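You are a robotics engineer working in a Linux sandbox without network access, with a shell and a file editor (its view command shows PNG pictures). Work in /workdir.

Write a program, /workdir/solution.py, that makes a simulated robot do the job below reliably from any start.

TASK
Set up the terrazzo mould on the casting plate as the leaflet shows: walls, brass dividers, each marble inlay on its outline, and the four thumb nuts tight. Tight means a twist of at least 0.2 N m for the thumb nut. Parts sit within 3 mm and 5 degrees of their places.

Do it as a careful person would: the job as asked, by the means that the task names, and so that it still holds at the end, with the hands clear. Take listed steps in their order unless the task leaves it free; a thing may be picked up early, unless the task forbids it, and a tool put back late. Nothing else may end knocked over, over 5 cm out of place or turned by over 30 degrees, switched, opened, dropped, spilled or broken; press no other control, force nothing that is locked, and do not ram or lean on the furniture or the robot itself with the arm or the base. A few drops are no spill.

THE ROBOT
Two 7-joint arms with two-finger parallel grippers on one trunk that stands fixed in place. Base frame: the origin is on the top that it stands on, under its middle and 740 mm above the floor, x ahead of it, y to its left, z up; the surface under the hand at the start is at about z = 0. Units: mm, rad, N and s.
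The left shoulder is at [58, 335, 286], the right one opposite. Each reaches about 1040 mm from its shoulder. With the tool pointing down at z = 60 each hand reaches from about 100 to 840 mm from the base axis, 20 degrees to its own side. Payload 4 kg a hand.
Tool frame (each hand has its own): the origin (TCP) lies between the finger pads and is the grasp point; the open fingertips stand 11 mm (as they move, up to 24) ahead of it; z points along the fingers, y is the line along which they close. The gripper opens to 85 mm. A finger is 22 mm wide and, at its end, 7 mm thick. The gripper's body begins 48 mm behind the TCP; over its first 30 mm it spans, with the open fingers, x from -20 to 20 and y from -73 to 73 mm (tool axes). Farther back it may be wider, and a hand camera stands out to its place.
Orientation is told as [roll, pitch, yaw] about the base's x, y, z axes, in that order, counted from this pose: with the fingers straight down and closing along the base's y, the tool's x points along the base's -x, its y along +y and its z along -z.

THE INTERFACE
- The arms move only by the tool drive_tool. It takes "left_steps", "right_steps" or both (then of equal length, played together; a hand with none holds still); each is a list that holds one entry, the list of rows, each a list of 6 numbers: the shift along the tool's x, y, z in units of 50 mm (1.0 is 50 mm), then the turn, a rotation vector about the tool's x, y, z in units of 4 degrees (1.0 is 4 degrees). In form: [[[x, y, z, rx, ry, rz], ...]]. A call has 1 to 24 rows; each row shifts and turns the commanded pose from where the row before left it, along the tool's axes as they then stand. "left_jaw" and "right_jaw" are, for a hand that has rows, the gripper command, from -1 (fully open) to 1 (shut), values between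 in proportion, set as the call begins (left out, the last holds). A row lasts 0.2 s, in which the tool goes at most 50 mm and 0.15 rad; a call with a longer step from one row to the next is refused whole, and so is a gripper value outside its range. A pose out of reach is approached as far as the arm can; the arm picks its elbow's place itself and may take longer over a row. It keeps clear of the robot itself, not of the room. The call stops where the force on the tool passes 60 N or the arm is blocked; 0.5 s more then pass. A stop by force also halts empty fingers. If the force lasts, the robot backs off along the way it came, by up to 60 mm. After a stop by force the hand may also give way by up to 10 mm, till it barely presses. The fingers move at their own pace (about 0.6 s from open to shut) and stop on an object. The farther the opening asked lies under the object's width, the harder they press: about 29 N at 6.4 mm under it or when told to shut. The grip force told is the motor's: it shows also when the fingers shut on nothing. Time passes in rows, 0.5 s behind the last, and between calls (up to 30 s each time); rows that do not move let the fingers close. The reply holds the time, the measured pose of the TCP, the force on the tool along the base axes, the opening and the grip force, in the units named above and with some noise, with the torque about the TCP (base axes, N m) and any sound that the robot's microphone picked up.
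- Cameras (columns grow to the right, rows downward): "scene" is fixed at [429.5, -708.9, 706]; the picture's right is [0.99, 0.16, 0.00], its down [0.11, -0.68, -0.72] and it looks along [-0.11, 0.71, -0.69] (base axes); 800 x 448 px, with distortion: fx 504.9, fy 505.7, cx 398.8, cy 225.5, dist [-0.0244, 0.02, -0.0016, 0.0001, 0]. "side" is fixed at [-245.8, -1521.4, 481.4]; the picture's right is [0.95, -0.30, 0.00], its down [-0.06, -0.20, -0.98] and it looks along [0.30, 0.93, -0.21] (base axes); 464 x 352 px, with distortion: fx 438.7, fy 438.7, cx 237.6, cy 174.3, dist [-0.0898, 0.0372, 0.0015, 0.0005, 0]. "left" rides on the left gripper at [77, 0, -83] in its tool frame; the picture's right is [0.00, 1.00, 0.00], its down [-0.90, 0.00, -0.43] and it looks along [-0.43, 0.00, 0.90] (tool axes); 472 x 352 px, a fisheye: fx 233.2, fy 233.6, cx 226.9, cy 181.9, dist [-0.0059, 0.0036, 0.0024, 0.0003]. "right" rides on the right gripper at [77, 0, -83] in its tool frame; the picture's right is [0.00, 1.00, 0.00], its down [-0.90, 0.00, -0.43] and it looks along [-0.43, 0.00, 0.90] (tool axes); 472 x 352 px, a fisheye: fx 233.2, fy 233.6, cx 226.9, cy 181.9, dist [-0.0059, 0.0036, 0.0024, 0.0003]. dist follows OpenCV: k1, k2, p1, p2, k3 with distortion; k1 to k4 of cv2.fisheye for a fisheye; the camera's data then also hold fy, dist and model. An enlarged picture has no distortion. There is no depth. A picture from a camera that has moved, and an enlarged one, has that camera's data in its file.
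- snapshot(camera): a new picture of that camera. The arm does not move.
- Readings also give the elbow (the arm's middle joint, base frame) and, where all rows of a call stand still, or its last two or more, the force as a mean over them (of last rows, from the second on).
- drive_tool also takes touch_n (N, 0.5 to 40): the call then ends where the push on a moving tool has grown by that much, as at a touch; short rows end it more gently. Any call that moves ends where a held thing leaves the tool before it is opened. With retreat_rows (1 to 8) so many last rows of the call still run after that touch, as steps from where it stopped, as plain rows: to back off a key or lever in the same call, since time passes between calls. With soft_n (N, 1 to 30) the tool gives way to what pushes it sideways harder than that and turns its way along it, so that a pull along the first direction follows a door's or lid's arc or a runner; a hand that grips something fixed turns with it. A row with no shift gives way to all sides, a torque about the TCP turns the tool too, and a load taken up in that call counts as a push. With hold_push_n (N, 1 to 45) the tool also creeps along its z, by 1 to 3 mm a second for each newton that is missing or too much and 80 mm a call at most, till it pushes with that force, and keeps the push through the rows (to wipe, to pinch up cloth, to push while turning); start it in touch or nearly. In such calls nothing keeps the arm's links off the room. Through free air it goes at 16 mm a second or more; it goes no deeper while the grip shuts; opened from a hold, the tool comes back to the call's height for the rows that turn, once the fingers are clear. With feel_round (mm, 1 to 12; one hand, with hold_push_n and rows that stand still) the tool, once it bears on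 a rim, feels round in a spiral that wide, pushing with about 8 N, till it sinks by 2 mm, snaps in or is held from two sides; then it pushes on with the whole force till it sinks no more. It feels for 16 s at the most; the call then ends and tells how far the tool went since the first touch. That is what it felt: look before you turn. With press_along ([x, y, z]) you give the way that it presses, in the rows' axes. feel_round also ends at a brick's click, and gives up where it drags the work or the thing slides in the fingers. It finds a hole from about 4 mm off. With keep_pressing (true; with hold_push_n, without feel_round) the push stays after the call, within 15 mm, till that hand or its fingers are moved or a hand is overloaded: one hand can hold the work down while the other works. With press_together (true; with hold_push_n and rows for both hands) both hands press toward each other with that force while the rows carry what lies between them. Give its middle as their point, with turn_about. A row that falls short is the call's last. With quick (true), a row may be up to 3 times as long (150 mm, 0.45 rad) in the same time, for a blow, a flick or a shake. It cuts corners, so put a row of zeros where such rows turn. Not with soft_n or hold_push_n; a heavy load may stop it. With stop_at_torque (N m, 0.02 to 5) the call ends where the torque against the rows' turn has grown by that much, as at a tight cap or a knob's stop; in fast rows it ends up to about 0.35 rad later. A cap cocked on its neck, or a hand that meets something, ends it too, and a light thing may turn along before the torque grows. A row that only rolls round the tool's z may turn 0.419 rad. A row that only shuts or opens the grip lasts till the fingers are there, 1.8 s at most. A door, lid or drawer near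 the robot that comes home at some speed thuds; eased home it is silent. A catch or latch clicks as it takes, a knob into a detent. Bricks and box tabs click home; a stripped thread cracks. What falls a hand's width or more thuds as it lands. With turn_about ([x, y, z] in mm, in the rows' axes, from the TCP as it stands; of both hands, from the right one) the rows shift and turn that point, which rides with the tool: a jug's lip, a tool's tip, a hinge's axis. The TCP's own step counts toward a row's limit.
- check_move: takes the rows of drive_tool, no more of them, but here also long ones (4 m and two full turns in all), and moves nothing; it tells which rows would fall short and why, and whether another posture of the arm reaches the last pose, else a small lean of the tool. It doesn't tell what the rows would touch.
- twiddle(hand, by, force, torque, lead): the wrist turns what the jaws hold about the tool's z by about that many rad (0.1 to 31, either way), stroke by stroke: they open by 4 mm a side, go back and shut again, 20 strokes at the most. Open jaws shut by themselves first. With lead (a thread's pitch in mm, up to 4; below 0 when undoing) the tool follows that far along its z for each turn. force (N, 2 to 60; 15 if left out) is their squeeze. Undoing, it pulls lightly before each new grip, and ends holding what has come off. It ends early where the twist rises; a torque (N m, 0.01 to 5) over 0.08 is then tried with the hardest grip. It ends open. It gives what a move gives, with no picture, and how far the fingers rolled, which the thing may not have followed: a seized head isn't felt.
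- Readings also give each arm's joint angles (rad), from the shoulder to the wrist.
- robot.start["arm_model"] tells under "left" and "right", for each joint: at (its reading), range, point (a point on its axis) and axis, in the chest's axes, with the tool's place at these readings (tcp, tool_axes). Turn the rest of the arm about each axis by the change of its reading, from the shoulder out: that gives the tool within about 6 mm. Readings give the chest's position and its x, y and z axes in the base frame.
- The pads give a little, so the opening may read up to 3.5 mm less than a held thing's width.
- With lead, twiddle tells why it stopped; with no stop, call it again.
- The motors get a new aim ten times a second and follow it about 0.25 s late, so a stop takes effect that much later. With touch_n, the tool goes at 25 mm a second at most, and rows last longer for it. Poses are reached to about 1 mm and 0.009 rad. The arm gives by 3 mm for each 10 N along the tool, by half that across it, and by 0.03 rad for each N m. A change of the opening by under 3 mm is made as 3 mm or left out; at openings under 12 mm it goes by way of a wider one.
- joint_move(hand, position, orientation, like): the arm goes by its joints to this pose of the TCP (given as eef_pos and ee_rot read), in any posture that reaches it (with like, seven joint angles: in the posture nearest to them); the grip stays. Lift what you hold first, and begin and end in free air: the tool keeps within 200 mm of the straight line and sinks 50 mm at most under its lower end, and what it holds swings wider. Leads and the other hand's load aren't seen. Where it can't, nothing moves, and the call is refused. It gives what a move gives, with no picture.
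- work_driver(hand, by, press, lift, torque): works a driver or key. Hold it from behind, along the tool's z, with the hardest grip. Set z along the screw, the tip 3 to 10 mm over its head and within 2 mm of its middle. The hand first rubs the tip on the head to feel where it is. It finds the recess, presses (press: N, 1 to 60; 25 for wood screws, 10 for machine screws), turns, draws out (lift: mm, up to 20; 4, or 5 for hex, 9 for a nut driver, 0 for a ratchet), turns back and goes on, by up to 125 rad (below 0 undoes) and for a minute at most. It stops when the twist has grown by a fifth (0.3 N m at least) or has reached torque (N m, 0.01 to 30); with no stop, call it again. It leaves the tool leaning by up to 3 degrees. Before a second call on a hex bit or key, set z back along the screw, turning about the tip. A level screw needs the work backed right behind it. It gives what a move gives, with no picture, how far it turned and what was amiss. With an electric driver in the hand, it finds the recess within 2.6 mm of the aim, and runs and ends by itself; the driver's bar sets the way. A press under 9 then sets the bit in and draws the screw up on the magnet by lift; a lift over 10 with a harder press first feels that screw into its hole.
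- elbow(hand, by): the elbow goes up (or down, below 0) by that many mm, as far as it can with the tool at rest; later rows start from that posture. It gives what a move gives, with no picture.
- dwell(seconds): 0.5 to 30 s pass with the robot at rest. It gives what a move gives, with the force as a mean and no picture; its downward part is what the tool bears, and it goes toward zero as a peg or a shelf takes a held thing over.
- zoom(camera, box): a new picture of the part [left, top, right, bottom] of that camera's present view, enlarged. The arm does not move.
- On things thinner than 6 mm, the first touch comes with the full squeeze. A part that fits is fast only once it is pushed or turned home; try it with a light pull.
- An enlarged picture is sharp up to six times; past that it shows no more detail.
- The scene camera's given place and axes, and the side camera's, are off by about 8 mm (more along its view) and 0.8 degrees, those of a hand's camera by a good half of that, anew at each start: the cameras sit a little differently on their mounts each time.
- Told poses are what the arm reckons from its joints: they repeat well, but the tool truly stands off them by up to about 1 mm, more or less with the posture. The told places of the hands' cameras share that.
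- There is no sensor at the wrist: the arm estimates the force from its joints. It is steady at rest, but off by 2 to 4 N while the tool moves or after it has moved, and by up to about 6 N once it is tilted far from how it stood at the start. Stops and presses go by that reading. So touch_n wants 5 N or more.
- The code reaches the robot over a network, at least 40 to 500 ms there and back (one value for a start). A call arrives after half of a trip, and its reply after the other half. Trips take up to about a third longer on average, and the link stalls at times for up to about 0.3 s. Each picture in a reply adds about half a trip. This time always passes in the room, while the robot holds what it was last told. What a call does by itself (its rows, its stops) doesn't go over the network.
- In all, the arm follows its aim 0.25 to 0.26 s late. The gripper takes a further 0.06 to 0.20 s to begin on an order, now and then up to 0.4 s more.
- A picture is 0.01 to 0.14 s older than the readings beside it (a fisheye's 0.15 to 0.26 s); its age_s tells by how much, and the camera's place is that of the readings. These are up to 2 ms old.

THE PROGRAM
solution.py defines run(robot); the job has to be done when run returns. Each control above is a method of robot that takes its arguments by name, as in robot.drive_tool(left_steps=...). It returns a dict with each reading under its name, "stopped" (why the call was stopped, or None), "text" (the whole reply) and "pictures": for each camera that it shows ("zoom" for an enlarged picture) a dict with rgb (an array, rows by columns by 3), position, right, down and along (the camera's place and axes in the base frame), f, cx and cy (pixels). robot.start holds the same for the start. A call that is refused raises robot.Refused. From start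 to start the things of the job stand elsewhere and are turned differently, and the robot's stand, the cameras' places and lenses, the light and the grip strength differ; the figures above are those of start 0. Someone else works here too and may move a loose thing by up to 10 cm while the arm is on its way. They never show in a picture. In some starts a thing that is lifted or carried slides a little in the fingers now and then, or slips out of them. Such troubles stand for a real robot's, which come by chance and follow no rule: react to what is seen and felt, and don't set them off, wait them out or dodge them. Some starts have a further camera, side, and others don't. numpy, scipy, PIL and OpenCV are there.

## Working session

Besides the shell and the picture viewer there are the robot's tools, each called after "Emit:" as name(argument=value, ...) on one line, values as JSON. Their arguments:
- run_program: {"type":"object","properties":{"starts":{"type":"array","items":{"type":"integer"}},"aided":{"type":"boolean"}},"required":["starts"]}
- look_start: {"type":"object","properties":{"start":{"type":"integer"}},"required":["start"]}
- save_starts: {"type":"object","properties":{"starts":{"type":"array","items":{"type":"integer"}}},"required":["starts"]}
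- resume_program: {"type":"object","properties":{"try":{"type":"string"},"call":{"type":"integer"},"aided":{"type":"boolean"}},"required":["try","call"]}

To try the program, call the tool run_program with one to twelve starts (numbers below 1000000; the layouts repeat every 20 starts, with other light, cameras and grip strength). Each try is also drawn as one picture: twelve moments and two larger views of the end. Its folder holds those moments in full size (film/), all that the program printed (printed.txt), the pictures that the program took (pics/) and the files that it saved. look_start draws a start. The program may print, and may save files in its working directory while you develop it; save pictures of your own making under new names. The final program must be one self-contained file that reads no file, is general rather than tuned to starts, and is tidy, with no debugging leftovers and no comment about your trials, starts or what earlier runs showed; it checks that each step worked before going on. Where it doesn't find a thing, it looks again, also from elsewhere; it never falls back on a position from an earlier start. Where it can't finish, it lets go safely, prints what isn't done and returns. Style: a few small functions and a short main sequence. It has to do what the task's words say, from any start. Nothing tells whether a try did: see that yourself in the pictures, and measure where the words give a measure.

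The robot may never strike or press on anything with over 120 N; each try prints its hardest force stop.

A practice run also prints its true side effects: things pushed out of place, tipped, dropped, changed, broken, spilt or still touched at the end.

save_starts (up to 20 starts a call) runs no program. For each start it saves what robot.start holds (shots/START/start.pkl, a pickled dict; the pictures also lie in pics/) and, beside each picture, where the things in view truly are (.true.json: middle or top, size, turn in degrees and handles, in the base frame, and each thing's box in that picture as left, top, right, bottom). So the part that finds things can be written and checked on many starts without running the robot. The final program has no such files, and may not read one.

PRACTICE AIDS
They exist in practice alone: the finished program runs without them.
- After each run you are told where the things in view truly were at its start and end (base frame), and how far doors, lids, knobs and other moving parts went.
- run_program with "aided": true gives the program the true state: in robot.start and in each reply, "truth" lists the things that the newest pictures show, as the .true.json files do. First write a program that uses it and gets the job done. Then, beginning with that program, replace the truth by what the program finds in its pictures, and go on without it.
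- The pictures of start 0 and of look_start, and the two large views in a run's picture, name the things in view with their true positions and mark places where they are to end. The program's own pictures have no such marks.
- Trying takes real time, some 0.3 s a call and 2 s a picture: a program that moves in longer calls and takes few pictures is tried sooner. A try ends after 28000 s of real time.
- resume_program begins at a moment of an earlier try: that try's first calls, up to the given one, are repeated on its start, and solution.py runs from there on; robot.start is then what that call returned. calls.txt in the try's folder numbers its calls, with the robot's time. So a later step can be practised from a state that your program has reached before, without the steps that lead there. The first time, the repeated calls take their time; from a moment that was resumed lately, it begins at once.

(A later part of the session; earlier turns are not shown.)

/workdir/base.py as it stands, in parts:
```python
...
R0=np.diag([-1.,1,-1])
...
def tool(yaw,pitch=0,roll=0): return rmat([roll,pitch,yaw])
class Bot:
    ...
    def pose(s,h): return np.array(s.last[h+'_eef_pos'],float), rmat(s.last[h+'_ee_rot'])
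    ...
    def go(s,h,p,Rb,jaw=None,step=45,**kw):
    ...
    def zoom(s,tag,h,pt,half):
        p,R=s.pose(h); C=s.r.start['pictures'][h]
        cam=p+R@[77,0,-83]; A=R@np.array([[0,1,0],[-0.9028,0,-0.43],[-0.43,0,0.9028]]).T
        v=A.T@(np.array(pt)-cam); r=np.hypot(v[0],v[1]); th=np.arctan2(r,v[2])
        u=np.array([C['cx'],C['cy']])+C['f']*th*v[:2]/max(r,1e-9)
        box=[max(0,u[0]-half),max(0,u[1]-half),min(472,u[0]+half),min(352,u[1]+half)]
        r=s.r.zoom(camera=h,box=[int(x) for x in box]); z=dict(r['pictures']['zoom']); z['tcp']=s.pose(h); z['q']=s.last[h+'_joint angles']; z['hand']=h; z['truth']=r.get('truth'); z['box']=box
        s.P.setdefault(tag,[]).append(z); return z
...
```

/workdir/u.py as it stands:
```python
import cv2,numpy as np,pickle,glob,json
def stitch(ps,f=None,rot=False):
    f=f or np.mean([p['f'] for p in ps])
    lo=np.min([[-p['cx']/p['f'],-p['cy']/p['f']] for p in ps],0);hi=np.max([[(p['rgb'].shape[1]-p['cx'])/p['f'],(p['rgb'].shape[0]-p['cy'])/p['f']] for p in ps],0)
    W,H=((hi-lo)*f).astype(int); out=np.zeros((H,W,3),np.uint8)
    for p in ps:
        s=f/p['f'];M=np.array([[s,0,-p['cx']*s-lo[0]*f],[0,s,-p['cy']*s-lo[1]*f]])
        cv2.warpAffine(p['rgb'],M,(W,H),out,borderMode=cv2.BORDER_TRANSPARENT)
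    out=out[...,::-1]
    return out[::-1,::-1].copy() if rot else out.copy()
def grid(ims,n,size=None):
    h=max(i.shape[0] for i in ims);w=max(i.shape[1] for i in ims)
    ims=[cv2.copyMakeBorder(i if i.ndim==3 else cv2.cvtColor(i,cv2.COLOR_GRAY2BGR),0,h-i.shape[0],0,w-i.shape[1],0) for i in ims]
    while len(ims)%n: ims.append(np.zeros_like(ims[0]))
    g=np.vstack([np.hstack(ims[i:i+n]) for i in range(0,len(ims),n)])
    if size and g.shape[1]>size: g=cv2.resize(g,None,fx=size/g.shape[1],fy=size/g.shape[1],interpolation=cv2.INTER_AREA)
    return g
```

Emit:
run_program(starts=[0])

```text
start 0: the program ran to its end; ended at 96 s after 82 calls; force stops 0; side effects: none; picture: runs/004_start0/film.png
truly, at the start (base frame, mm): side wall middle [379.0, 230.0, 14.0], turned -179.0 degrees; end wall middle [374.0, 435.0, 14.0], turned 167.0 degrees; side wall middle [389.0, 295.0, 14.0], turned -179.0 degrees; end wall middle [188.0, 465.0, 14.0], turned 68.0 degrees; long divider middle [369.0, -230.0, 18.0], turned 0.0 degrees; short divider middle [385.0, -270.0, 18.0], turned 0.0 degrees; short divider middle [385.0, -310.0, 18.0], turned 0.0 degrees; short divider middle [385.0, -350.0, 18.0], turned 0.0 degrees; round inlay middle [91.0, 84.0, 12.0], turned -120.0 degrees; round inlay middle [196.0, 297.0, 12.0], turned -168.0 degrees; square inlay middle [220.0, -1.0, 12.0], turned -170.0 degrees; square inlay middle [476.0, -180.0, 12.0], turned 85.0 degrees; round inlay middle [246.0, -281.0, 12.0], turned 109.0 degrees; round inlay middle [534.0, 166.0, 12.0], turned 52.0 degrees; hexagon inlay middle [145.0, -132.0, 12.0], turned 134.0 degrees; hexagon inlay middle [161.0, 132.0, 12.0], turned -43.0 degrees
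truly, at the end (base frame, mm): side wall middle [379.0, 230.0, 14.0], turned -179.0 degrees; end wall middle [374.0, 435.0, 14.0], turned 167.0 degrees; side wall middle [389.0, 295.0, 14.0], turned -179.0 degrees; end wall middle [188.0, 465.0, 14.0], turned 68.0 degrees; long divider middle [369.0, -230.0, 18.0], turned 0.0 degrees; short divider middle [385.0, -270.0, 18.0], turned 0.0 degrees; short divider middle [385.0, -310.0, 18.0], turned 0.0 degrees; short divider middle [385.0, -350.0, 18.0], turned 0.0 degrees; round inlay middle [91.0, 84.0, 12.0], turned -120.0 degrees; round inlay middle [196.0, 297.0, 12.0], turned -168.0 degrees; square inlay middle [220.0, -1.0, 12.0], turned -170.0 degrees; square inlay middle [476.0, -180.0, 12.0], turned 85.0 degrees; round inlay middle [246.0, -281.0, 12.0], turned 109.0 degrees; round inlay middle [534.0, 166.0, 12.0], turned 52.0 degrees; hexagon inlay middle [145.0, -132.0, 12.0], turned 134.0 degrees; hexagon inlay middle [161.0, 132.0, 12.0], turned -43.0 degrees
 0.0035] q [-0.248, 0.565, -1.075, 2.244, 0.646, 0.506, 0.305] F [2.2, -0.9, -0.3] None 71.2
left err [-0.2 -0.2  1.1] [-0.002   0.0039 -0.007 ] q [-0.611, 0.579, -1.213, 2.33, 0.627, 0.541, 0.538] F [1.1, -1.1, 0.0] None 72.5
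left err [-0.2 -0.2 -0.3] [ 0.002  -0.0029  0.0038] q [-0.599, 0.567, -1.199, 2.337, 0.634, 0.524, 0.52] F [1.0, -1.9, 0.2] None 73.3
left err [ 1.   0.6 -0.7] [0.005  0.0019 0.0025] q [0.229, 0.791, -0.909, 1.726, 0.67, 0.749, 0.194] F [0.1, -0.5, 0.4] None 76.2
left err [-0.6 -0.8  0.4] [-0.004  0.    -0.006] q [0.225, 0.791, -0.915, 1.731, 0.67, 0.74, 0.201] F [0.5, -0.9, 0.1] None 77.8
left err [-1.   0.2  0.7] [-0.005  -0.0019  0.0015] q [0.007, 0.716, -0.963, 1.916, 0.651, 0.66, 0.291] F [1.5, 1.2, 0.4] None 79.1
left err [ 0.5 -0.7 -1.2] [0.005  0.0029 0.0012] q [0.019, 0.723, -0.956, 1.902, 0.651, 0.677, 0.291] F [1.4, 0.5, 0.3] None 80.0
left err [0.5 0.4 0.5] [ 0.002  -0.001   0.0013] q [-0.279, 0.679, -1.054, 2.056, 0.648, 0.641, 0.442] F [1.5, -0.6, 0.4] None 81.5
left err [ 0.2 -0.5 -0.6] [ 0.002 -0.    -0.001] q [-0.272, 0.682, -1.051, 2.054, 0.649, 0.639, 0.44] F [-0.1, 0.0, 0.8] None 82.3
left err [-0.7  0.7  0.6] [-0.002  -0.0039  0.    ] q [-0.572, 0.688, -1.155, 2.14, 0.66, 0.658, 0.609] F [1.4, -1.2, 0.7] None 83.6
left err [ 0.3 -0.7 -1.1] [ 0.001 -0.    -0.001] q [-0.56, 0.691, -1.147, 2.135, 0.661, 0.661, 0.602] F [1.7, -1.4, 0.4] None 84.5
left err [0.7 0.2 1. ] [ 0.002   0.0039 -0.    ] q [0.178, 0.89, -0.932, 1.531, 0.667, 0.873, 0.346] F [0.9, -0.9, -1.1] None 87.3
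left err [-0.3  0.3 -0.2] [-0.007   0.0039 -0.    ] q [0.173, 0.89, -0.932, 1.543, 0.668, 0.855, 0.344] F [1.0, -0.4, -0.3] None 89.0
left err [-0.2 -0.4  0.4] [ 0.005  -0.0048  0.0023] q [-0.014, 0.82, -0.96, 1.712, 0.656, 0.798, 0.422] F [1.5, -2.0, -0.1] None 90.4
left err [-0.2 -0.9  0.3] [-0.003   0.0029  0.0012] q [-0.024, 0.827, -0.967, 1.709, 0.651, 0.796, 0.431] F [1.2, -2.3, 0.2] None 91.3
left err [ 0.2  1.4 -1.1] [-0.004  0.     0.001] q [-0.283, 0.794, -1.037, 1.852, 0.653, 0.766, 0.565] F [2.4, -0.5, 0.2] None 93.0
left err [ 0.8 -0.7  0.7] [ 0.005   0.0019 -0.0085] q [-0.271, 0.794, -1.035, 1.838, 0.649, 0.784, 0.569] F [1.4, 0.0, -0.4] None 93.8
left err [-1.5  0.   0. ] [-0.002  -0.0068 -0.0012] q [-0.517, 0.785, -1.101, 1.932, 0.66, 0.775, 0.703] F [0.2, -0.7, 0.2] None 95.1
left err [ 1.  -0.1  0. ] [-0.      0.0039  0.009 ] q [-0.511, 0.791, -1.098, 1.916, 0.653, 0.789, 0.702] F [-0.1, -0.5, -0.1] None 96.0
128.75081324577332
```

```bash
cd /workdir; cat runs/004_start0/printed.txt | cut -c1-200 | head -64
```

```text
left err [-0.7  0.1  0.3] [ 0.0014 -0.0014 -0.001 ] q [-0.754, 0.152, -0.63, 1.749, 0.094, 1.269, 2.443] F [1.2, 0.6, -1.6] None 2.0
right err [-0.4 -0.2  0.9] [ 0.0019  0.     -0.0005] q [0.414, 0.702, -0.426, 1.15, 0.089, 1.525, 2.356] F [0.4, -0.7, 1.6] None 4.4
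right err [ 0.7 -0.1 -0.2] [ 0.0019  0.     -0.0005] q [0.414, 0.705, -0.426, 1.148, 0.091, 1.524, 2.358] F [0.1, -0.9, 1.4] None 6.0
right err [-0.6  0.6 -0.3] [-0.002  -0.0019 -0.0015] q [0.435, 0.262, -0.143, 1.824, -0.223, 0.929, 1.122] F [0.4, 0.2, -0.1] None 9.3
right err [ 0.3 -0.3 -0.4] [-0.002 -0.    -0.001] q [0.431, 0.264, -0.143, 1.822, -0.225, 0.932, 1.127] F [0.1, -0.2, -0.4] None 10.2
right err [-0.6  0.2  0.7] [ 0.0039 -0.002   0.005 ] q [1.408, 0.264, 0.468, 1.838, 0.117, 0.915, -1.023] F [0.5, -1.5, -0.9] None 13.5
right err [ 0.5 -0.9 -0.9] [-0.0029  0.005  -0.0008] q [1.4, 0.272, 0.466, 1.831, 0.11, 0.925, -1.018] F [0.7, -2.2, -0.6] None 14.4
right err [-0.1  0.8 -0.2] [-0.005  -0.0001 -0.0002] q [1.326, 0.742, 0.761, 1.173, -0.276, 1.56, -2.204] F [0.8, -0.6, -0.5] None 17.7
right err [-0.2 -0.7  0.5] [0.005  0.003  0.0021] q [1.325, 0.731, 0.759, 1.183, -0.279, 1.552, -2.197] F [0.2, -0.9, 0.0] None 18.6
right err [-0.2  0.6 -0.8] [ 0.    -0.008 -0.002] q [2.018, 0.45, 0.752, 2.185, 0.581, 0.545, -1.831] F [0.0, -2.3, -2.9] None 21.9
right err [ 0.1 -0.4  0.2] [-0.0025  0.002  -0.0029] q [2.005, 0.442, 0.744, 2.182, 0.572, 0.552, -1.815] F [-0.2, -1.9, -3.2] None 22.7
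right err [0.2 0.7 0.4] [0.    0.    0.007] q [0.742, 0.538, 0.026, 1.499, -0.086, 1.18, -0.675] F [-0.5, -1.7, 0.2] None 25.1
right err [-0.  -0.3 -1.1] [-0.      0.001  -0.0012] q [0.744, 0.538, 0.03, 1.504, -0.087, 1.176, -0.681] F [-0.6, -1.0, 0.1] None 26.0
right err [ 0.1 -0.3  0.6] [ 0.001   0.002  -0.0012] q [0.653, 0.565, -0.323, 1.489, 0.244, 1.204, 0.536] F [-0.6, -0.9, 0.1] None 29.3
right err [ 0.3  1.3 -0.1] [ 0.001   0.002  -0.0042] q [0.654, 0.569, -0.323, 1.487, 0.244, 1.204, 0.532] F [-0.6, -0.9, 0.4] None 30.3
time: 30.3
left_eef_pos: [399.7, 399.7, 300.3]
left_ee_rot: [0.0, -0.002, 0.798]
left_contact_force: [1.2, 0.5, -1.4]
left_torque: [0.12, 0.27, 0.12]
left_finger_gap: 85.2
left_gripper_force: 0.0
left_joint angles: [-0.752, 0.154, -0.63, 1.747, 0.096, 1.269, 2.443]
left_elbow: [100.0, 376.1, 702.1]
right_eef_pos: [385.3, 15.8, 196.9]
right_ee_rot: [-0.002, -0.099, -1.574]
right_contact_force: [-0.6, -0.9, 0.4]
right_torque: [0.15, -0.26, 0.0]
right_finger_gap: 85.2
right_gripper_force: 0.0
right_joint angles: [0.654, 0.569, -0.323, 1.487, 0.244, 1.204, 0.532]
right_elbow: [242.3, -197.9, 642.1]
right joints allow a turn about the tool's z of: [4.712, -3.142]
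chest position: [0.0, 0.1, 285.9]
chest axes: [[1.0, 0.0, 0.0], [0.0, 1.0, 0.0], [0.0, 0.0, 1.0]]
right hand would fall short: row 8, 9, 10, 11, 12, 13, 14 (row 8: joint 4 at its end (1 is at the shoulder); short by 37.0 mm and 0.0 rad; no clear posture reaches the last pose from here; it does wit
every row is in reach dict_keys(['stopped', 'text', 'every row is in reach', 'pictures'])
right err [ 1.4  0.4 -0.1] [-0.002 -0.003  0.004] q [-0.257, 0.068, -0.042, 1.813, 0.003, 1.255, 1.789] F [-0.4, -1.5, 0.2] None 34.3
left err [1.9 1.  0.9] [-0.0019  0.002   0.0055] q [0.251, 0.794, -0.81, 1.134, 0.332, 1.566, 2.176] F [-0.1, -1.6, 0.1] None 37.7
left err [-0.7 -0.5 -0.2] [-0.0019  0.002  -0.0045] q [0.255, 0.794, -0.812, 1.14, 0.333, 1.562, 2.178] F [0.6, -0.9, 0.2] None 38.5
left err [-0.1  0.2 -0.7] [ 0.003  -0.0019 -0.0025] q [0.115, 0.307, -0.555, 1.812, -0.056, 0.913, 0.967] F [1.4, -2.6, -0.9] None 41.8
left err [0.4 0.5 0.2] [ 0.003 -0.    -0.001] q [0.113, 0.307, -0.555, 1.81, -0.058, 0.915, 0.969] F [1.2, -2.6, -1.2] None 42.8
left err [-0.6 -0.6  0.8] [-0.0068 -0.002   0.0044] q [1.068, 0.255, 0.037, 1.824, 0.264, 0.939, -1.18] F [1.6, 1.4, 0.1] None 46.3
left err [ 0.6 -0.3 -0.2] [ 0.0019 -0.     -0.0035] q [1.065, 0.26, 0.037, 1.819, 0.264, 0.944, -1.168] F [1.6, 0.6, 0.5] None 47.9
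left err [ 0.2  0.  -0.6] [ 0.002  -0.      0.0022] q [1.134, 0.675, 0.349, 1.166, -0.038, 1.525, -2.391] F [0.7, 0.5, 0.7] None 51.2
left err [-0.4 -0.2 -0. ] [-0.     -0.      0.0022] q [1.134, 0.674, 0.347, 1.166, -0.04, 1.527, -2.393] F [0.9, 0.6, 0.6] None 52.1
left err [-0.4  0.4  0.3] [-0.0025  0.006  -0.0037] q [1.609, 0.37, 0.216, 2.175, 0.864, 0.691, -2.11] F [1.4, 0.4, 0.6] None 55.5
left err [-0.2  0.5  0.1] [-0.0017 -0.002  -0.0031] q [1.618, 0.374, 0.22, 2.175, 0.873, 0.696, -2.124] F [1.2, 1.0, 0.3] None 56.4
left err [0.2 0.  0.8] [-0.002  -0.002   0.0074] q [0.553, 0.555, -0.276, 1.497, 0.079, 1.175, -0.831] F [-0.4, -0.2, 0.3] None 58.7
left err [-0.  -0.1 -1.2] [ 0.009  -0.002  -0.0009] q [0.56, 0.562, -0.272, 1.491, 0.086, 1.182, -0.833] F [0.7, -0.2, 0.9] None 59.6
left err [-0.1  0.2  0.4] [-0.006   0.004  -0.0026] q [0.485, 0.62, -0.611, 1.485, 0.41, 1.243, 0.401] F [1.3, 1.5, 0.5] None 63.0
left err [ 1.  -0.8 -0.1] [ 0.003  -0.002  -0.0012] q [0.496, 0.623, -0.606, 1.478, 0.415, 1.25, 0.394] F [1.3, 1.6, 0.0] None 63.9
left err [-0.5  0.   0.6] [ 0.005  -0.0019  0.0025] q [0.325, 0.689, -0.881, 1.888, 0.672, 0.639, 0.03] F [1.2, -0.2, -0.1] None 65.6
left err [-0.3 -0.1 -0.5] [-0.005  -0.0029  0.0028] q [0.319, 0.688, -0.88, 1.899, 0.677, 0.621, 0.028] F [0.0, -0.8, -0.1] None 66.5
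left err [0.7 0.  0.2] [-0.007   0.002  -0.0065] q [0.079, 0.616, -0.956, 2.079, 0.651, 0.548, 0.154] F [1.3, -1.1, -0.7] None 67.8
left err [-0.2 -0.2 -0.1] [0.005  0.0048 0.0017] q [0.094, 0.614, -0.949, 2.072, 0.646, 0.56, 0.143] F [0.5, -1.3, -0.4] None 68.7
left err [ 0.4  0.5 -0.3] [-0.002  -0.0029  0.0018] q [-0.251, 0.565, -1.075, 2.246, 0.648, 0.504, 0.307] F [2.2, -1.1, -0.4] None 70.3
left err [ 0.1  0.2 -0.6] [ 0.     -0.0019  0.0035] q [-0.248, 0.565, -1.075, 2.244, 0.646, 0.506, 0.305] F [2.2, -0.9, -0.3] None 71.2
left err [-0.2 -0.2  1.1] [-0.002   0.0039 -0.007 ] q [-0.611, 0.579, -1.213, 2.33, 0.627, 0.541, 0.538] F [1.1, -1.1, 0.0] None 72.5
left err [-0.2 -0.2 -0.3] [ 0.002  -0.0029  0.0038] q [-0.599, 0.567, -1.199, 2.337, 0.634, 0.524, 0.52] F [1.0, -1.9, 0.2] None 73.3
left err [ 1.   0.6 -0.7] [0.005  0.0019 0.0025] q [0.229, 0.791, -0.909, 1.726, 0.67, 0.749, 0.194] F [0.1, -0.5, 0.4] None 76.2
left err [-0.6 -0.8  0.4] [-0.004  0.    -0.006] q [0.225, 0.791, -0.915, 1.731, 0.67, 0.74, 0.201] F [0.5, -0.9, 0.1] None 77.8
left err [-1.   0.2  0.7] [-0.005  -0.0019  0.0015] q [0.007, 0.716, -0.963, 1.916, 0.651, 0.66, 0.291] F [1.5, 1.2, 0.4] None 79.1
left err [ 0.5 -0.7 -1.2] [0.005  0.0029 0.0012] q [0.019, 0.723, -0.956, 1.902, 0.651, 0.677, 0.291] F [1.4, 0.5, 0.3] None 80.0
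```

```bash
cd /workdir; grep 'would fall' runs/004_start0/printed.txt; cat base.py > solution.py; cat >> solution.py <<'E'
import sys
def run(robot):
    so=sys.stdout; sys.stdout=open('log.txt','w')
    b=Bot(robot); h='left'
    def show(tag,p,Rb):
        q,R=b.pose(h); print(tag,np.round(q-p,1),np.round(Rot.from_matrix(R@Rb.T).as_rotvec()*1000,0),b.last[h+'_joint angles'],b.last['time'])
    def zero(n): b.last=robot.drive_tool(left_steps=[[[0]*6]*n])
    for p,yaw in (([400,100,150],1.57),([330,0,100],3.14),([450,0,100],1.57)):
        Rb=tool(yaw); b.go(h,p,Rb)
        for i in range(2): b.last=robot.dwell(seconds=1); show(' dwell',p,Rb)
        for i in range(3): zero(3); show(' zero',p,Rb)
        for i in range(4):
            rows=np.array(b.rows(h,p,Rb))*0.5
            b.last=robot.drive_tool(left_steps=[rows.tolist()]); show(' half',p,Rb)
        for i in range(6):
            b.last=robot.drive_tool(left_steps=[[[0,0,0,0,0,0.002/0.0698]]]); show(' rz.002',p,Rb)
        for i in range(6):
            b.last=robot.drive_tool(left_steps=[[[0.3/50,0,0,0,0,0]]]); show(' x.3',p,Rb)
        b.last=robot.drive_tool(left_steps=[[[0,0,2/50,0,0,0]]*10]); show(' down20',p,Rb)
        b.last=robot.drive_tool(left_steps=[[[0,0,-2/50,0,0,0]]*10]); show(' up20',p,Rb)
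    sys.stdout.close(); sys.stdout=so
E
```

```text
right hand would fall short: row 8, 9, 10, 11, 12, 13, 14 (row 8: joint 4 at its end (1 is at the shoulder); short by 37.0 mm and 0.0 rad; no clear posture reaches the last pose from here; it does with the tool turned by [0.524, 0.0, 0.0] rad about the base axes) dict_keys(['stopped', 'text', 'right hand would fall short', 'pictures'])
```

Emit:
run_program(starts=[0])

```text
start 0: the program ran to its end; ended at 90 s after 72 calls; force stops 0; side effects: none; picture: runs/005_start0/film.png
truly, at the start (base frame, mm): side wall middle [379.0, 230.0, 14.0], turned -179.0 degrees; end wall middle [374.0, 435.0, 14.0], turned 167.0 degrees; side wall middle [389.0, 295.0, 14.0], turned -179.0 degrees; end wall middle [188.0, 465.0, 14.0], turned 68.0 degrees; long divider middle [369.0, -230.0, 18.0], turned 0.0 degrees; short divider middle [385.0, -270.0, 18.0], turned 0.0 degrees; short divider middle [385.0, -310.0, 18.0], turned 0.0 degrees; short divider middle [385.0, -350.0, 18.0], turned 0.0 degrees; round inlay middle [91.0, 84.0, 12.0], turned -120.0 degrees; round inlay middle [196.0, 297.0, 12.0], turned -168.0 degrees; square inlay middle [220.0, -1.0, 12.0], turned -170.0 degrees; square inlay middle [476.0, -180.0, 12.0], turned 85.0 degrees; round inlay middle [246.0, -281.0, 12.0], turned 109.0 degrees; round inlay middle [534.0, 166.0, 12.0], turned 52.0 degrees; hexagon inlay middle [145.0, -132.0, 12.0], turned 134.0 degrees; hexagon inlay middle [161.0, 132.0, 12.0], turned -43.0 degrees
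truly, at the end (base frame, mm): side wall middle [379.0, 230.0, 14.0], turned -179.0 degrees; end wall middle [374.0, 435.0, 14.0], turned 167.0 degrees; side wall middle [389.0, 295.0, 14.0], turned -179.0 degrees; end wall middle [188.0, 465.0, 14.0], turned 68.0 degrees; long divider middle [369.0, -230.0, 18.0], turned 0.0 degrees; short divider middle [385.0, -270.0, 18.0], turned 0.0 degrees; short divider middle [385.0, -310.0, 18.0], turned 0.0 degrees; short divider middle [385.0, -350.0, 18.0], turned 0.0 degrees; round inlay middle [91.0, 84.0, 12.0], turned -120.0 degrees; round inlay middle [196.0, 297.0, 12.0], turned -168.0 degrees; square inlay middle [220.0, -1.0, 12.0], turned -170.0 degrees; square inlay middle [476.0, -180.0, 12.0], turned 85.0 degrees; round inlay middle [246.0, -281.0, 12.0], turned 109.0 degrees; round inlay middle [534.0, 166.0, 12.0], turned 52.0 degrees; hexagon inlay middle [145.0, -132.0, 12.0], turned 134.0 degrees; hexagon inlay middle [161.0, 132.0, 12.0], turned -43.0 degrees
```

```bash
cd /workdir; cat runs/005_start0/log.txt
```

```text
left err [-0.3  0.3  0.2] [-0.002  0.003  0.004] q [0.297, 0.469, -0.407, 1.854, 0.232, 0.867, 0.75] F [0.2, 0.8, 0.8] None 3.0
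 dwell [ 0.1 -0.3  0.1] [-2.  4.  1.] [0.297, 0.469, -0.408, 1.854, 0.234, 0.866, 0.752] 4.7
 dwell [ 0.1 -0.3  0.1] [-2.  4.  1.] [0.297, 0.469, -0.408, 1.854, 0.234, 0.866, 0.752] 6.4
 zero [ 0.1 -0.3  0.1] [-2.  4.  1.] [0.297, 0.469, -0.408, 1.854, 0.234, 0.866, 0.752] 7.6
 zero [ 0.1 -0.3  0.1] [-2.  4.  1.] [0.297, 0.469, -0.408, 1.854, 0.234, 0.866, 0.754] 8.9
 zero [ 0.1 -0.3  0.1] [-2.  4.  1.] [0.297, 0.469, -0.408, 1.854, 0.234, 0.866, 0.752] 10.1
 half [ 0.1 -0.3  0.1] [-4.  4.  1.] [0.297, 0.469, -0.408, 1.854, 0.234, 0.866, 0.752] 11.0
 half [-0.2  0.6  0.1] [-1. -5.  1.] [0.3, 0.464, -0.405, 1.862, 0.239, 0.857, 0.747] 11.9
 half [ 0.2 -0.4  0. ] [-1. -5.  1.] [0.302, 0.466, -0.405, 1.861, 0.241, 0.859, 0.745] 12.7
 half [ 0.   0.6 -0.3] [5. 5. 1.] [0.302, 0.473, -0.405, 1.85, 0.239, 0.874, 0.747] 13.6
 rz.002 [ 0.1  0.6 -0.2] [5. 5. 1.] [0.302, 0.473, -0.405, 1.85, 0.239, 0.874, 0.747] 14.4
 rz.002 [ 0.1  0.6 -0.2] [ 7.  3. -8.] [0.3, 0.473, -0.407, 1.85, 0.241, 0.874, 0.756] 15.3
 rz.002 [ 0.1  0.6 -0.3] [ 7.  5. -8.] [0.3, 0.473, -0.407, 1.85, 0.241, 0.874, 0.754] 16.2
 rz.002 [ 0.1  0.6 -0.2] [ 7.  5. -8.] [0.3, 0.473, -0.407, 1.85, 0.241, 0.874, 0.754] 17.0
 rz.002 [ 0.1  0.6 -0.2] [ 7.  5. -8.] [0.3, 0.473, -0.407, 1.85, 0.241, 0.874, 0.754] 17.9
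 rz.002 [ 0.1  0.6 -0.2] [ 5.  5. -8.] [0.3, 0.473, -0.407, 1.85, 0.241, 0.874, 0.754] 18.7
 x.3 [ 0.2  0.1 -0.3] [  7.   5. -17.] [0.3, 0.475, -0.408, 1.848, 0.243, 0.876, 0.761] 19.6
 x.3 [ 0.5 -0.9  0.1] [  5.   4. -15.] [0.302, 0.475, -0.41, 1.847, 0.243, 0.876, 0.759] 20.4
 x.3 [ 0.4 -0.8 -0.1] [  5.   4. -15.] [0.302, 0.475, -0.41, 1.847, 0.243, 0.876, 0.759] 21.3
 x.3 [ 0.4 -0.8  0. ] [  5.   4. -15.] [0.302, 0.475, -0.41, 1.847, 0.243, 0.876, 0.759] 22.2
 x.3 [ 0.4 -0.8  0. ] [  5.   4. -15.] [0.302, 0.475, -0.41, 1.847, 0.243, 0.876, 0.759] 23.0
 x.3 [ 0.5 -1.9 -0.2] [  5.   4. -15.] [0.304, 0.476, -0.408, 1.845, 0.243, 0.876, 0.757] 23.9
 down20 [ -0.2  -1.3 -20.5] [  7.   5. -17.] [0.316, 0.508, -0.394, 1.873, 0.264, 0.819, 0.74] 26.6
 up20 [ 0.4 -1.8  0.3] [  5.   4. -17.] [0.304, 0.475, -0.41, 1.845, 0.243, 0.876, 0.757] 29.2
left err [ 0.3 -0.3 -0.5] [-0.002   0.      0.0032] q [0.901, 0.546, 0.028, 1.874, -0.023, 0.719, -0.862] F [0.7, -0.2, 0.5] None 32.3
 dwell [ 0.4 -0.2 -0.5] [-2.  0.  3.] [0.899, 0.546, 0.026, 1.874, -0.023, 0.719, -0.86] 33.9
 dwell [ 0.4 -0.2 -0.5] [-2.  0.  3.] [0.899, 0.546, 0.026, 1.874, -0.023, 0.719, -0.86] 35.6
 zero [ 0.4 -0.2 -0.5] [-2.  0.  3.] [0.899, 0.546, 0.026, 1.874, -0.023, 0.719, -0.86] 36.9
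 zero [ 0.4 -0.2 -0.5] [-2.  0.  3.] [0.899, 0.546, 0.026, 1.874, -0.023, 0.719, -0.86] 38.1
 zero [ 0.4 -0.2 -0.5] [-2.  0.  3.] [0.899, 0.546, 0.026, 1.874, -0.023, 0.719, -0.86] 39.4
 half [ 0.4 -0.2 -0.5] [-2.  0.  3.] [0.899, 0.546, 0.026, 1.874, -0.023, 0.719, -0.86] 40.3
 half [ 0.4 -0.2 -0.5] [-2.  0.  3.] [0.899, 0.546, 0.026, 1.874, -0.023, 0.719, -0.86] 41.1
 half [-0.5 -0.6  0.5] [-2.  0.  3.] [0.901, 0.543, 0.026, 1.876, -0.023, 0.721, -0.864] 42.0
 half [ 0.1 -0.2  0. ] [ 3. -0. -2.] [0.902, 0.546, 0.028, 1.871, -0.019, 0.726, -0.86] 43.1
 rz.002 [0.5 0.1 0.4] [ 3. -0. -2.] [0.901, 0.546, 0.028, 1.871, -0.019, 0.728, -0.86] 44.0
 rz.002 [0.5 0.1 0.3] [ 3. -0. -2.] [0.901, 0.546, 0.028, 1.871, -0.019, 0.728, -0.86] 44.9
 rz.002 [0.5 0.1 0.3] [ 3. -0. -2.] [0.901, 0.546, 0.028, 1.871, -0.019, 0.728, -0.86] 45.7
 rz.002 [0.5 0.1 0.3] [  3.  -0. -11.] [0.899, 0.546, 0.024, 1.871, -0.017, 0.728, -0.853] 46.6
 rz.002 [0.5 0.1 0.3] [  3.  -0. -11.] [0.899, 0.546, 0.024, 1.871, -0.017, 0.728, -0.853] 47.5
 rz.002 [0.5 0.1 0.3] [  3.  -0. -11.] [0.899, 0.546, 0.024, 1.871, -0.017, 0.728, -0.853] 48.3
 x.3 [0.5 0.1 0.3] [  3.  -0. -11.] [0.899, 0.546, 0.024, 1.871, -0.017, 0.728, -0.853] 49.2
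 x.3 [0.5 0.1 0.3] [  3.  -0. -11.] [0.899, 0.546, 0.024, 1.871, -0.017, 0.728, -0.853] 50.0
 x.3 [0.5 0.1 0.3] [  3.  -0. -11.] [0.899, 0.546, 0.024, 1.871, -0.017, 0.728, -0.853] 50.9
 x.3 [1.5 0.2 0.4] [  3.  -0. -11.] [0.897, 0.548, 0.024, 1.869, -0.017, 0.728, -0.85] 51.8
 x.3 [1.4 0.2 0.3] [  3.  -0. -11.] [0.897, 0.548, 0.024, 1.869, -0.017, 0.728, -0.852] 52.6
 x.3 [1.4 0.2 0.4] [  3.  -0. -11.] [0.897, 0.548, 0.024, 1.869, -0.017, 0.728, -0.852] 53.5
 down20 [  1.7   0.6 -20.1] [  3.   2. -11.] [0.895, 0.586, 0.024, 1.887, -0.019, 0.672, -0.848] 56.1
 up20 [1.8 0.9 0. ] [  2.  -0. -11.] [0.895, 0.548, 0.024, 1.869, -0.017, 0.726, -0.85] 58.8
left err [-0.1 -0.5  0.1] [-0.    -0.004 -0.001] q [0.15, 0.969, -1.056, 1.546, 0.897, 1.166, 0.182] F [0.7, -0.3, -1.2] None 63.5
 dwell [ 0.  -0.4  0.6] [-0. -4.  1.] [0.15, 0.967, -1.054, 1.546, 0.897, 1.166, 0.18] 65.2
 dwell [ 0.  -0.4  0.6] [-0. -4.  1.] [0.15, 0.967, -1.054, 1.546, 0.897, 1.166, 0.18] 66.9
 zero [ 0.  -0.4  0.6] [-0. -4.  1.] [0.15, 0.967, -1.054, 1.546, 0.897, 1.166, 0.18] 68.2
 zero [ 0.  -0.4  0.6] [-0. -4.  1.] [0.15, 0.967, -1.054, 1.546, 0.897, 1.166, 0.18] 69.5
 zero [ 0.  -0.4  0.6] [-0. -4.  1.] [0.15, 0.967, -1.054, 1.546, 0.897, 1.166, 0.18] 70.8
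 half [ 0.  -0.4  0.6] [-0. -4.  1.] [0.15, 0.967, -1.054, 1.546, 0.897, 1.166, 0.18] 71.6
 half [ 0.  -0.3 -0.4] [-0. -4.  1.] [0.152, 0.969, -1.054, 1.548, 0.899, 1.164, 0.18] 72.5
 half [ 0.  -0.2 -0.4] [-2.  5.  1.] [0.148, 0.974, -1.056, 1.541, 0.892, 1.169, 0.188] 73.3
 half [ 0.1 -0.2  0.6] [-2.  5.  1.] [0.148, 0.972, -1.058, 1.539, 0.89, 1.171, 0.188] 74.2
 rz.002 [ 0.2 -0.2  0.5] [-2.  5.  1.] [0.148, 0.972, -1.058, 1.539, 0.89, 1.171, 0.188] 75.1
 rz.002 [ 0.1 -0.3  0.5] [-0. -3. -8.] [0.15, 0.969, -1.056, 1.546, 0.899, 1.166, 0.188] 75.9
 rz.002 [ 0.1 -0.2  0.5] [-0. -3. -8.] [0.15, 0.969, -1.056, 1.546, 0.897, 1.166, 0.188] 76.8
 rz.002 [ 0.  -0.2  0.5] [-0. -3. -8.] [0.15, 0.969, -1.056, 1.546, 0.897, 1.166, 0.188] 77.6
 rz.002 [ 0.1 -0.2  0.5] [-0. -3. -8.] [0.15, 0.969, -1.056, 1.546, 0.897, 1.166, 0.188] 78.5
 rz.002 [ 0.1 -0.2  0.5] [ -0.  -3. -17.] [0.15, 0.969, -1.058, 1.546, 0.899, 1.168, 0.195] 79.3
 x.3 [ 0.  -0.2  0.4] [ -0.  -3. -17.] [0.15, 0.969, -1.058, 1.546, 0.899, 1.168, 0.195] 80.2
 x.3 [ 0.1 -0.2  0.5] [ -0.  -3. -17.] [0.15, 0.969, -1.058, 1.546, 0.899, 1.168, 0.195] 81.1
 x.3 [ 0.2 -1.2  0.5] [ -0.  -3. -17.] [0.154, 0.97, -1.056, 1.545, 0.899, 1.169, 0.195] 81.9
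 x.3 [ 0.2 -1.2  0.5] [ -0.  -3. -17.] [0.152, 0.97, -1.056, 1.545, 0.899, 1.168, 0.195] 82.8
 x.3 [ 0.3 -1.2  0.5] [ -0.  -3. -17.] [0.152, 0.97, -1.056, 1.545, 0.899, 1.168, 0.195] 83.6
 x.3 [ 0.3 -1.2  0.5] [ -0.  -3. -17.] [0.152, 0.97, -1.056, 1.545, 0.899, 1.168, 0.195] 84.5
 down20 [ -0.3  -1.8 -19.8] [ -0.  -3. -17.] [0.162, 0.995, -1.03, 1.56, 0.923, 1.129, 0.178] 87.2
 up20 [ 0.2 -2.   0.9] [ -2.  -5. -17.] [0.157, 0.965, -1.047, 1.543, 0.892, 1.162, 0.201] 89.8
```

```bash
cd /workdir; cat base.py > solution.py; cat >> solution.py <<'E'
import sys
A=np.array([[0,1,0],[-0.9028,0,-0.43],[-0.43,0,0.9028]]).T
def run(robot):
    so=sys.stdout; sys.stdout=open('log.txt','w')
    b=Bot(robot); h='left'
    def show(tag,p,Rb,pic=False):
        q,R=b.pose(h); e=''
        if pic:
            z=robot.zoom(camera=h,box=[200,150,260,210])['pictures']['zoom']; R=np.c_[z['right'],z['down'],z['along']]@A.T
            e=np.round(Rot.from_matrix(R@R0).as_euler('xyz',degrees=True),2)
        print(tag,q,np.round(Rot.from_matrix(R@Rb.T).as_rotvec()*1000,1),e)
    def mv(row): b.last=robot.drive_tool(left_steps=[[list(np.array(row)/[50,50,50,.0698,.0698,.0698])]])
    for p,yaw in (([400,100,150],0.6),([380,0,100],1.5708)):
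        Rb=tool(yaw); b.go(h,p,Rb); show('start',p,Rb,True)
        if yaw<1:
            for i in range(14): mv([.3,0,0,0,0,0]); show(' x.3',p,Rb)
        for ax in range(3):
            for i in range(4):
                r=[0]*6; r[3+ax]=0.004; mv(r); show(f' r{ax} .004',p,Rb,True)
            for i in range(2):
                r=[0]*6; r[3+ax]=-0.008; mv(r); show(f' r{ax} -.008',p,Rb,True)
    sys.stdout.close(); sys.stdout=so
E
```

```text
(no output)
```

Emit:
run_program(starts=[0])

```text
start 0: the program ran to its end; ended at 59 s after 90 calls; force stops 0; side effects: none; picture: runs/006_start0/film.png
truly, at the start (base frame, mm): side wall middle [379.0, 230.0, 14.0], turned -179.0 degrees; end wall middle [374.0, 435.0, 14.0], turned 167.0 degrees; side wall middle [389.0, 295.0, 14.0], turned -179.0 degrees; end wall middle [188.0, 465.0, 14.0], turned 68.0 degrees; long divider middle [369.0, -230.0, 18.0], turned 0.0 degrees; short divider middle [385.0, -270.0, 18.0], turned 0.0 degrees; short divider middle [385.0, -310.0, 18.0], turned 0.0 degrees; short divider middle [385.0, -350.0, 18.0], turned 0.0 degrees; round inlay middle [91.0, 84.0, 12.0], turned -120.0 degrees; round inlay middle [196.0, 297.0, 12.0], turned -168.0 degrees; square inlay middle [220.0, -1.0, 12.0], turned -170.0 degrees; square inlay middle [476.0, -180.0, 12.0], turned 85.0 degrees; round inlay middle [246.0, -281.0, 12.0], turned 109.0 degrees; round inlay middle [534.0, 166.0, 12.0], turned 52.0 degrees; hexagon inlay middle [145.0, -132.0, 12.0], turned 134.0 degrees; hexagon inlay middle [161.0, 132.0, 12.0], turned -43.0 degrees
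truly, at the end (base frame, mm): side wall middle [379.0, 230.0, 14.0], turned -179.0 degrees; end wall middle [374.0, 435.0, 14.0], turned 167.0 degrees; side wall middle [389.0, 295.0, 14.0], turned -179.0 degrees; end wall middle [188.0, 465.0, 14.0], turned 68.0 degrees; long divider middle [369.0, -230.0, 18.0], turned 0.0 degrees; short divider middle [385.0, -270.0, 18.0], turned 0.0 degrees; short divider middle [385.0, -310.0, 18.0], turned 0.0 degrees; short divider middle [385.0, -350.0, 18.0], turned 0.0 degrees; round inlay middle [91.0, 84.0, 12.0], turned -120.0 degrees; round inlay middle [196.0, 297.0, 12.0], turned -168.0 degrees; square inlay middle [220.0, -1.0, 12.0], turned -170.0 degrees; square inlay middle [476.0, -180.0, 12.0], turned 85.0 degrees; round inlay middle [246.0, -281.0, 12.0], turned 109.0 degrees; round inlay middle [534.0, 166.0, 12.0], turned 52.0 degrees; hexagon inlay middle [145.0, -132.0, 12.0], turned 134.0 degrees; hexagon inlay middle [161.0, 132.0, 12.0], turned -43.0 degrees
```

```bash
cd /workdir; cat runs/006_start0/log.txt
```

```text
left err [ 0.4  0.1 -0.5] [-0.0003  0.0022  0.004 ] q [0.524, 0.436, -0.091, 1.861, 0.051, 0.848, 1.899] F [-0.3, 0.1, -0.2] None 1.6
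start [400.4 100.1 149.5] [-1.5  2.1  2.2] [-0.    0.15 34.5 ]
 x.3 [399.4 100.  150.1] [-3.3  1.3  1. ] 
 x.3 [399.5 100.  150.1] [-3.3  1.3  1. ] 
 x.3 [399.5 100.  150.1] [-3.3  1.3  1. ] 
 x.3 [399.6  99.2 150. ] [-3.3  1.3  1. ] 
 x.3 [398.4  99.1 149.8] [-3.3  1.3  1. ] 
 x.3 [398.5  99.1 150. ] [-3.3  1.3  1. ] 
 x.3 [398.5  99.1 149.9] [-3.3  1.3  1. ] 
 x.3 [398.5  99.1 149.9] [-3.3  1.3  1. ] 
 x.3 [397.5  98.8 149.9] [-3.3  1.3  1. ] 
 x.3 [397.7  98.8 149.9] [-3.3  1.3  1. ] 
 x.3 [397.6  98.8 149.9] [-3.3  1.3  1. ] 
 x.3 [396.7  97.4 150. ] [-3.3  1.3  1. ] 
 x.3 [396.7  97.5 150. ] [-3.3  1.3  1. ] 
 x.3 [396.7  97.5 150. ] [-3.3  1.3  1. ] 
 r0 .004 [396.7  97.5 150. ] [-3.1  2.2  0.3] [-0.08  0.2  34.4 ]
 r0 .004 [396.4  97.6 149.8] [-1.3 -6.1  0.4] [-0.26 -0.24 34.4 ]
 r0 .004 [396.7  97.6 150. ] [-10.4  -8.    0.8] [-0.75 -0.04 34.42]
 r0 .004 [396.7  97.6 150. ] [-10.3  -7.9   0.8] [-0.74 -0.04 34.43]
 r0 -.008 [396.6  97.6 150. ] [-10.2  -8.    0.9] [-0.74 -0.05 34.43]
 r0 -.008 [396.9  97.4 150.1] [-3.5  1.6  0.7] [-0.11  0.19 34.42]
 r1 .004 [396.8  97.5 150. ] [-3.4  1.6  0.7] [-0.11  0.19 34.42]
 r1 .004 [396.8  97.5 150. ] [-3.3  1.6  0.6] [-0.1   0.19 34.41]
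 r1 .004 [396.8  97.4 150. ] [-4.5 10.7  0.9] [ 0.13  0.65 34.43]
 r1 .004 [396.9  97.5 150. ] [-4.5 10.5  0.8] [ 0.13  0.64 34.42]
 r1 -.008 [396.9  97.5 150. ] [-4.4 10.5  0.8] [ 0.13  0.64 34.43]
 r1 -.008 [396.8  97.6 150. ] [-3.3  1.5  0.6] [-0.11  0.18 34.41]
 r2 .004 [396.8  97.5 150. ] [-3.3  1.7  0.7] [-0.1   0.19 34.42]
 r2 .004 [396.8  97.5 149.9] [-3.2  1.8 -8.1] [-0.09  0.19 33.91]
 r2 .004 [396.8  97.5 149.9] [-3.2  1.8 -8.1] [-0.09  0.19 33.91]
 r2 .004 [396.8  97.5 149.9] [ -3.5   1.8 -16.7] [-0.11  0.2  33.42]
 r2 -.008 [396.8  97.6 149.8] [-3.1  1.6 -8.2] [-0.1   0.18 33.9 ]
 r2 -.008 [396.8  97.6 149.8] [-3.3  1.8  0.5] [-0.1   0.19 34.41]
left err [ 0.2 -0.3 -0.6] [0.003  0.003  0.0072] q [0.274, 0.791, -0.857, 1.733, 0.712, 0.965, 0.148] F [0.2, 0.1, 0.8] None 38.3
start [ 3.802e+02 -3.000e-01  9.940e+01] [2.5 2.3 5.2] [ 0.13 -0.15 90.3 ]
 r0 .004 [380.    0.   99.8] [ 3.  -7.1  3.4] [-0.41 -0.17 90.2 ]
 r0 .004 [380.1   0.   99.8] [ 2.9 -6.8  3.5] [-0.39 -0.17 90.2 ]
 r0 .004 [ 3.798e+02 -1.000e-01  9.970e+01] [  4.5 -15.5   3.2] [-0.89 -0.26 90.18]
 r0 .004 [380.    0.   99.8] [  4.4 -15.3   3.4] [-0.88 -0.25 90.2 ]
 r0 -.008 [380.    0.   99.8] [  4.4 -15.4   3.4] [-0.88 -0.25 90.2 ]
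 r0 -.008 [380.1   0.   99.8] [ 2.6 -6.9  3.5] [-0.4  -0.15 90.2 ]
 r1 .004 [380.1   0.   99.8] [ 2.6 -7.2  3.4] [-0.41 -0.15 90.19]
 r1 .004 [379.9   0.8  99.6] [-4.6 -3.   3.1] [-0.17  0.26 90.17]
 r1 .004 [379.9   0.6  99.5] [-4.4 -3.   3. ] [-0.17  0.25 90.17]
 r1 .004 [379.8   0.6  99.5] [-13.2  -4.2   2.9] [-0.24  0.75 90.16]
 r1 -.008 [380.1   0.7  99.6] [-4.2 -3.1  3.2] [-0.18  0.24 90.18]
 r1 -.008 [380.    0.5  99.5] [ 4.  -1.6  3. ] [-9.000e-02 -2.300e-01  9.017e+01]
 r2 .004 [380.    0.5  99.5] [ 4.  -1.3 -5.6] [-7.000e-02 -2.300e-01  8.968e+01]
 r2 .004 [379.9   0.6  99.4] [ 4.  -1.3 -5.5] [-7.000e-02 -2.300e-01  8.969e+01]
 r2 .004 [380.    0.6  99.4] [  4.4  -1.5 -14.4] [-0.09 -0.25 89.18]
 r2 .004 [379.9   0.6  99.4] [  4.4  -1.6 -14.2] [-0.09 -0.25 89.19]
 r2 -.008 [380.    0.6  99.2] [ 4.3 -1.5 -5.4] [-0.09 -0.25 89.69]
 r2 -.008 [380.    0.6  99.3] [ 4.2 -1.6  3.5] [-9.00e-02 -2.40e-01  9.02e+01]
```

```bash
cd /workdir; cat >> u.py <<'E'
def axes(p): return np.c_[p['right'],p['down'],p['along']]
def proj(p,X):
    v=(np.asarray(X,float)-p['position'])@axes(p)
    return v[...,:2]/v[...,2:]*p['f']+[p['cx'],p['cy']]
def ortho(p,x0,x1,y0,y1,z,s):
    # image rows = -x, cols = -y (as seen from the robot)
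    xs=np.arange(x1,x0,-1/s); ys=np.arange(y1,y0,-1/s)
    X=np.stack(np.broadcast_arrays(xs[:,None],ys[None],z),-1)
    u=proj(p,X).astype(np.float32)
    return cv2.remap(p['rgb'],u[...,0],u[...,1],cv2.INTER_LINEAR)[...,::-1].copy()
E
python3 - <<'E'
from u import *
P=pickle.load(open('runs/004_start0/P.pkl','rb'))
print([(round(p['f']),p['rgb'].shape) for p in P['right']+P['close']])
cv2.imwrite('v/a.png',grid([ortho(p,270,500,-180,180,10,1.1) for p in P['right'][:4]+P['left'][:4]],4))
E
```

```text
[(413, (472, 472, 3)), (413, (472, 472, 3)), (413, (472, 472, 3)), (413, (472, 472, 3)), (413, (472, 472, 3)), (413, (472, 472, 3)), (414, (472, 472, 3)), (836, (472, 472, 3)), (835, (472, 472, 3)), (835, (472, 472, 3)), (835, (472, 472, 3)), (836, (472, 472, 3)), (835, (472, 472, 3)), (835, (472, 472, 3)), (836, (472, 472, 3)), (836, (472, 472, 3)), (836, (472, 472, 3)), (835, (472, 472, 3)), (835, (472, 472, 3))]
```

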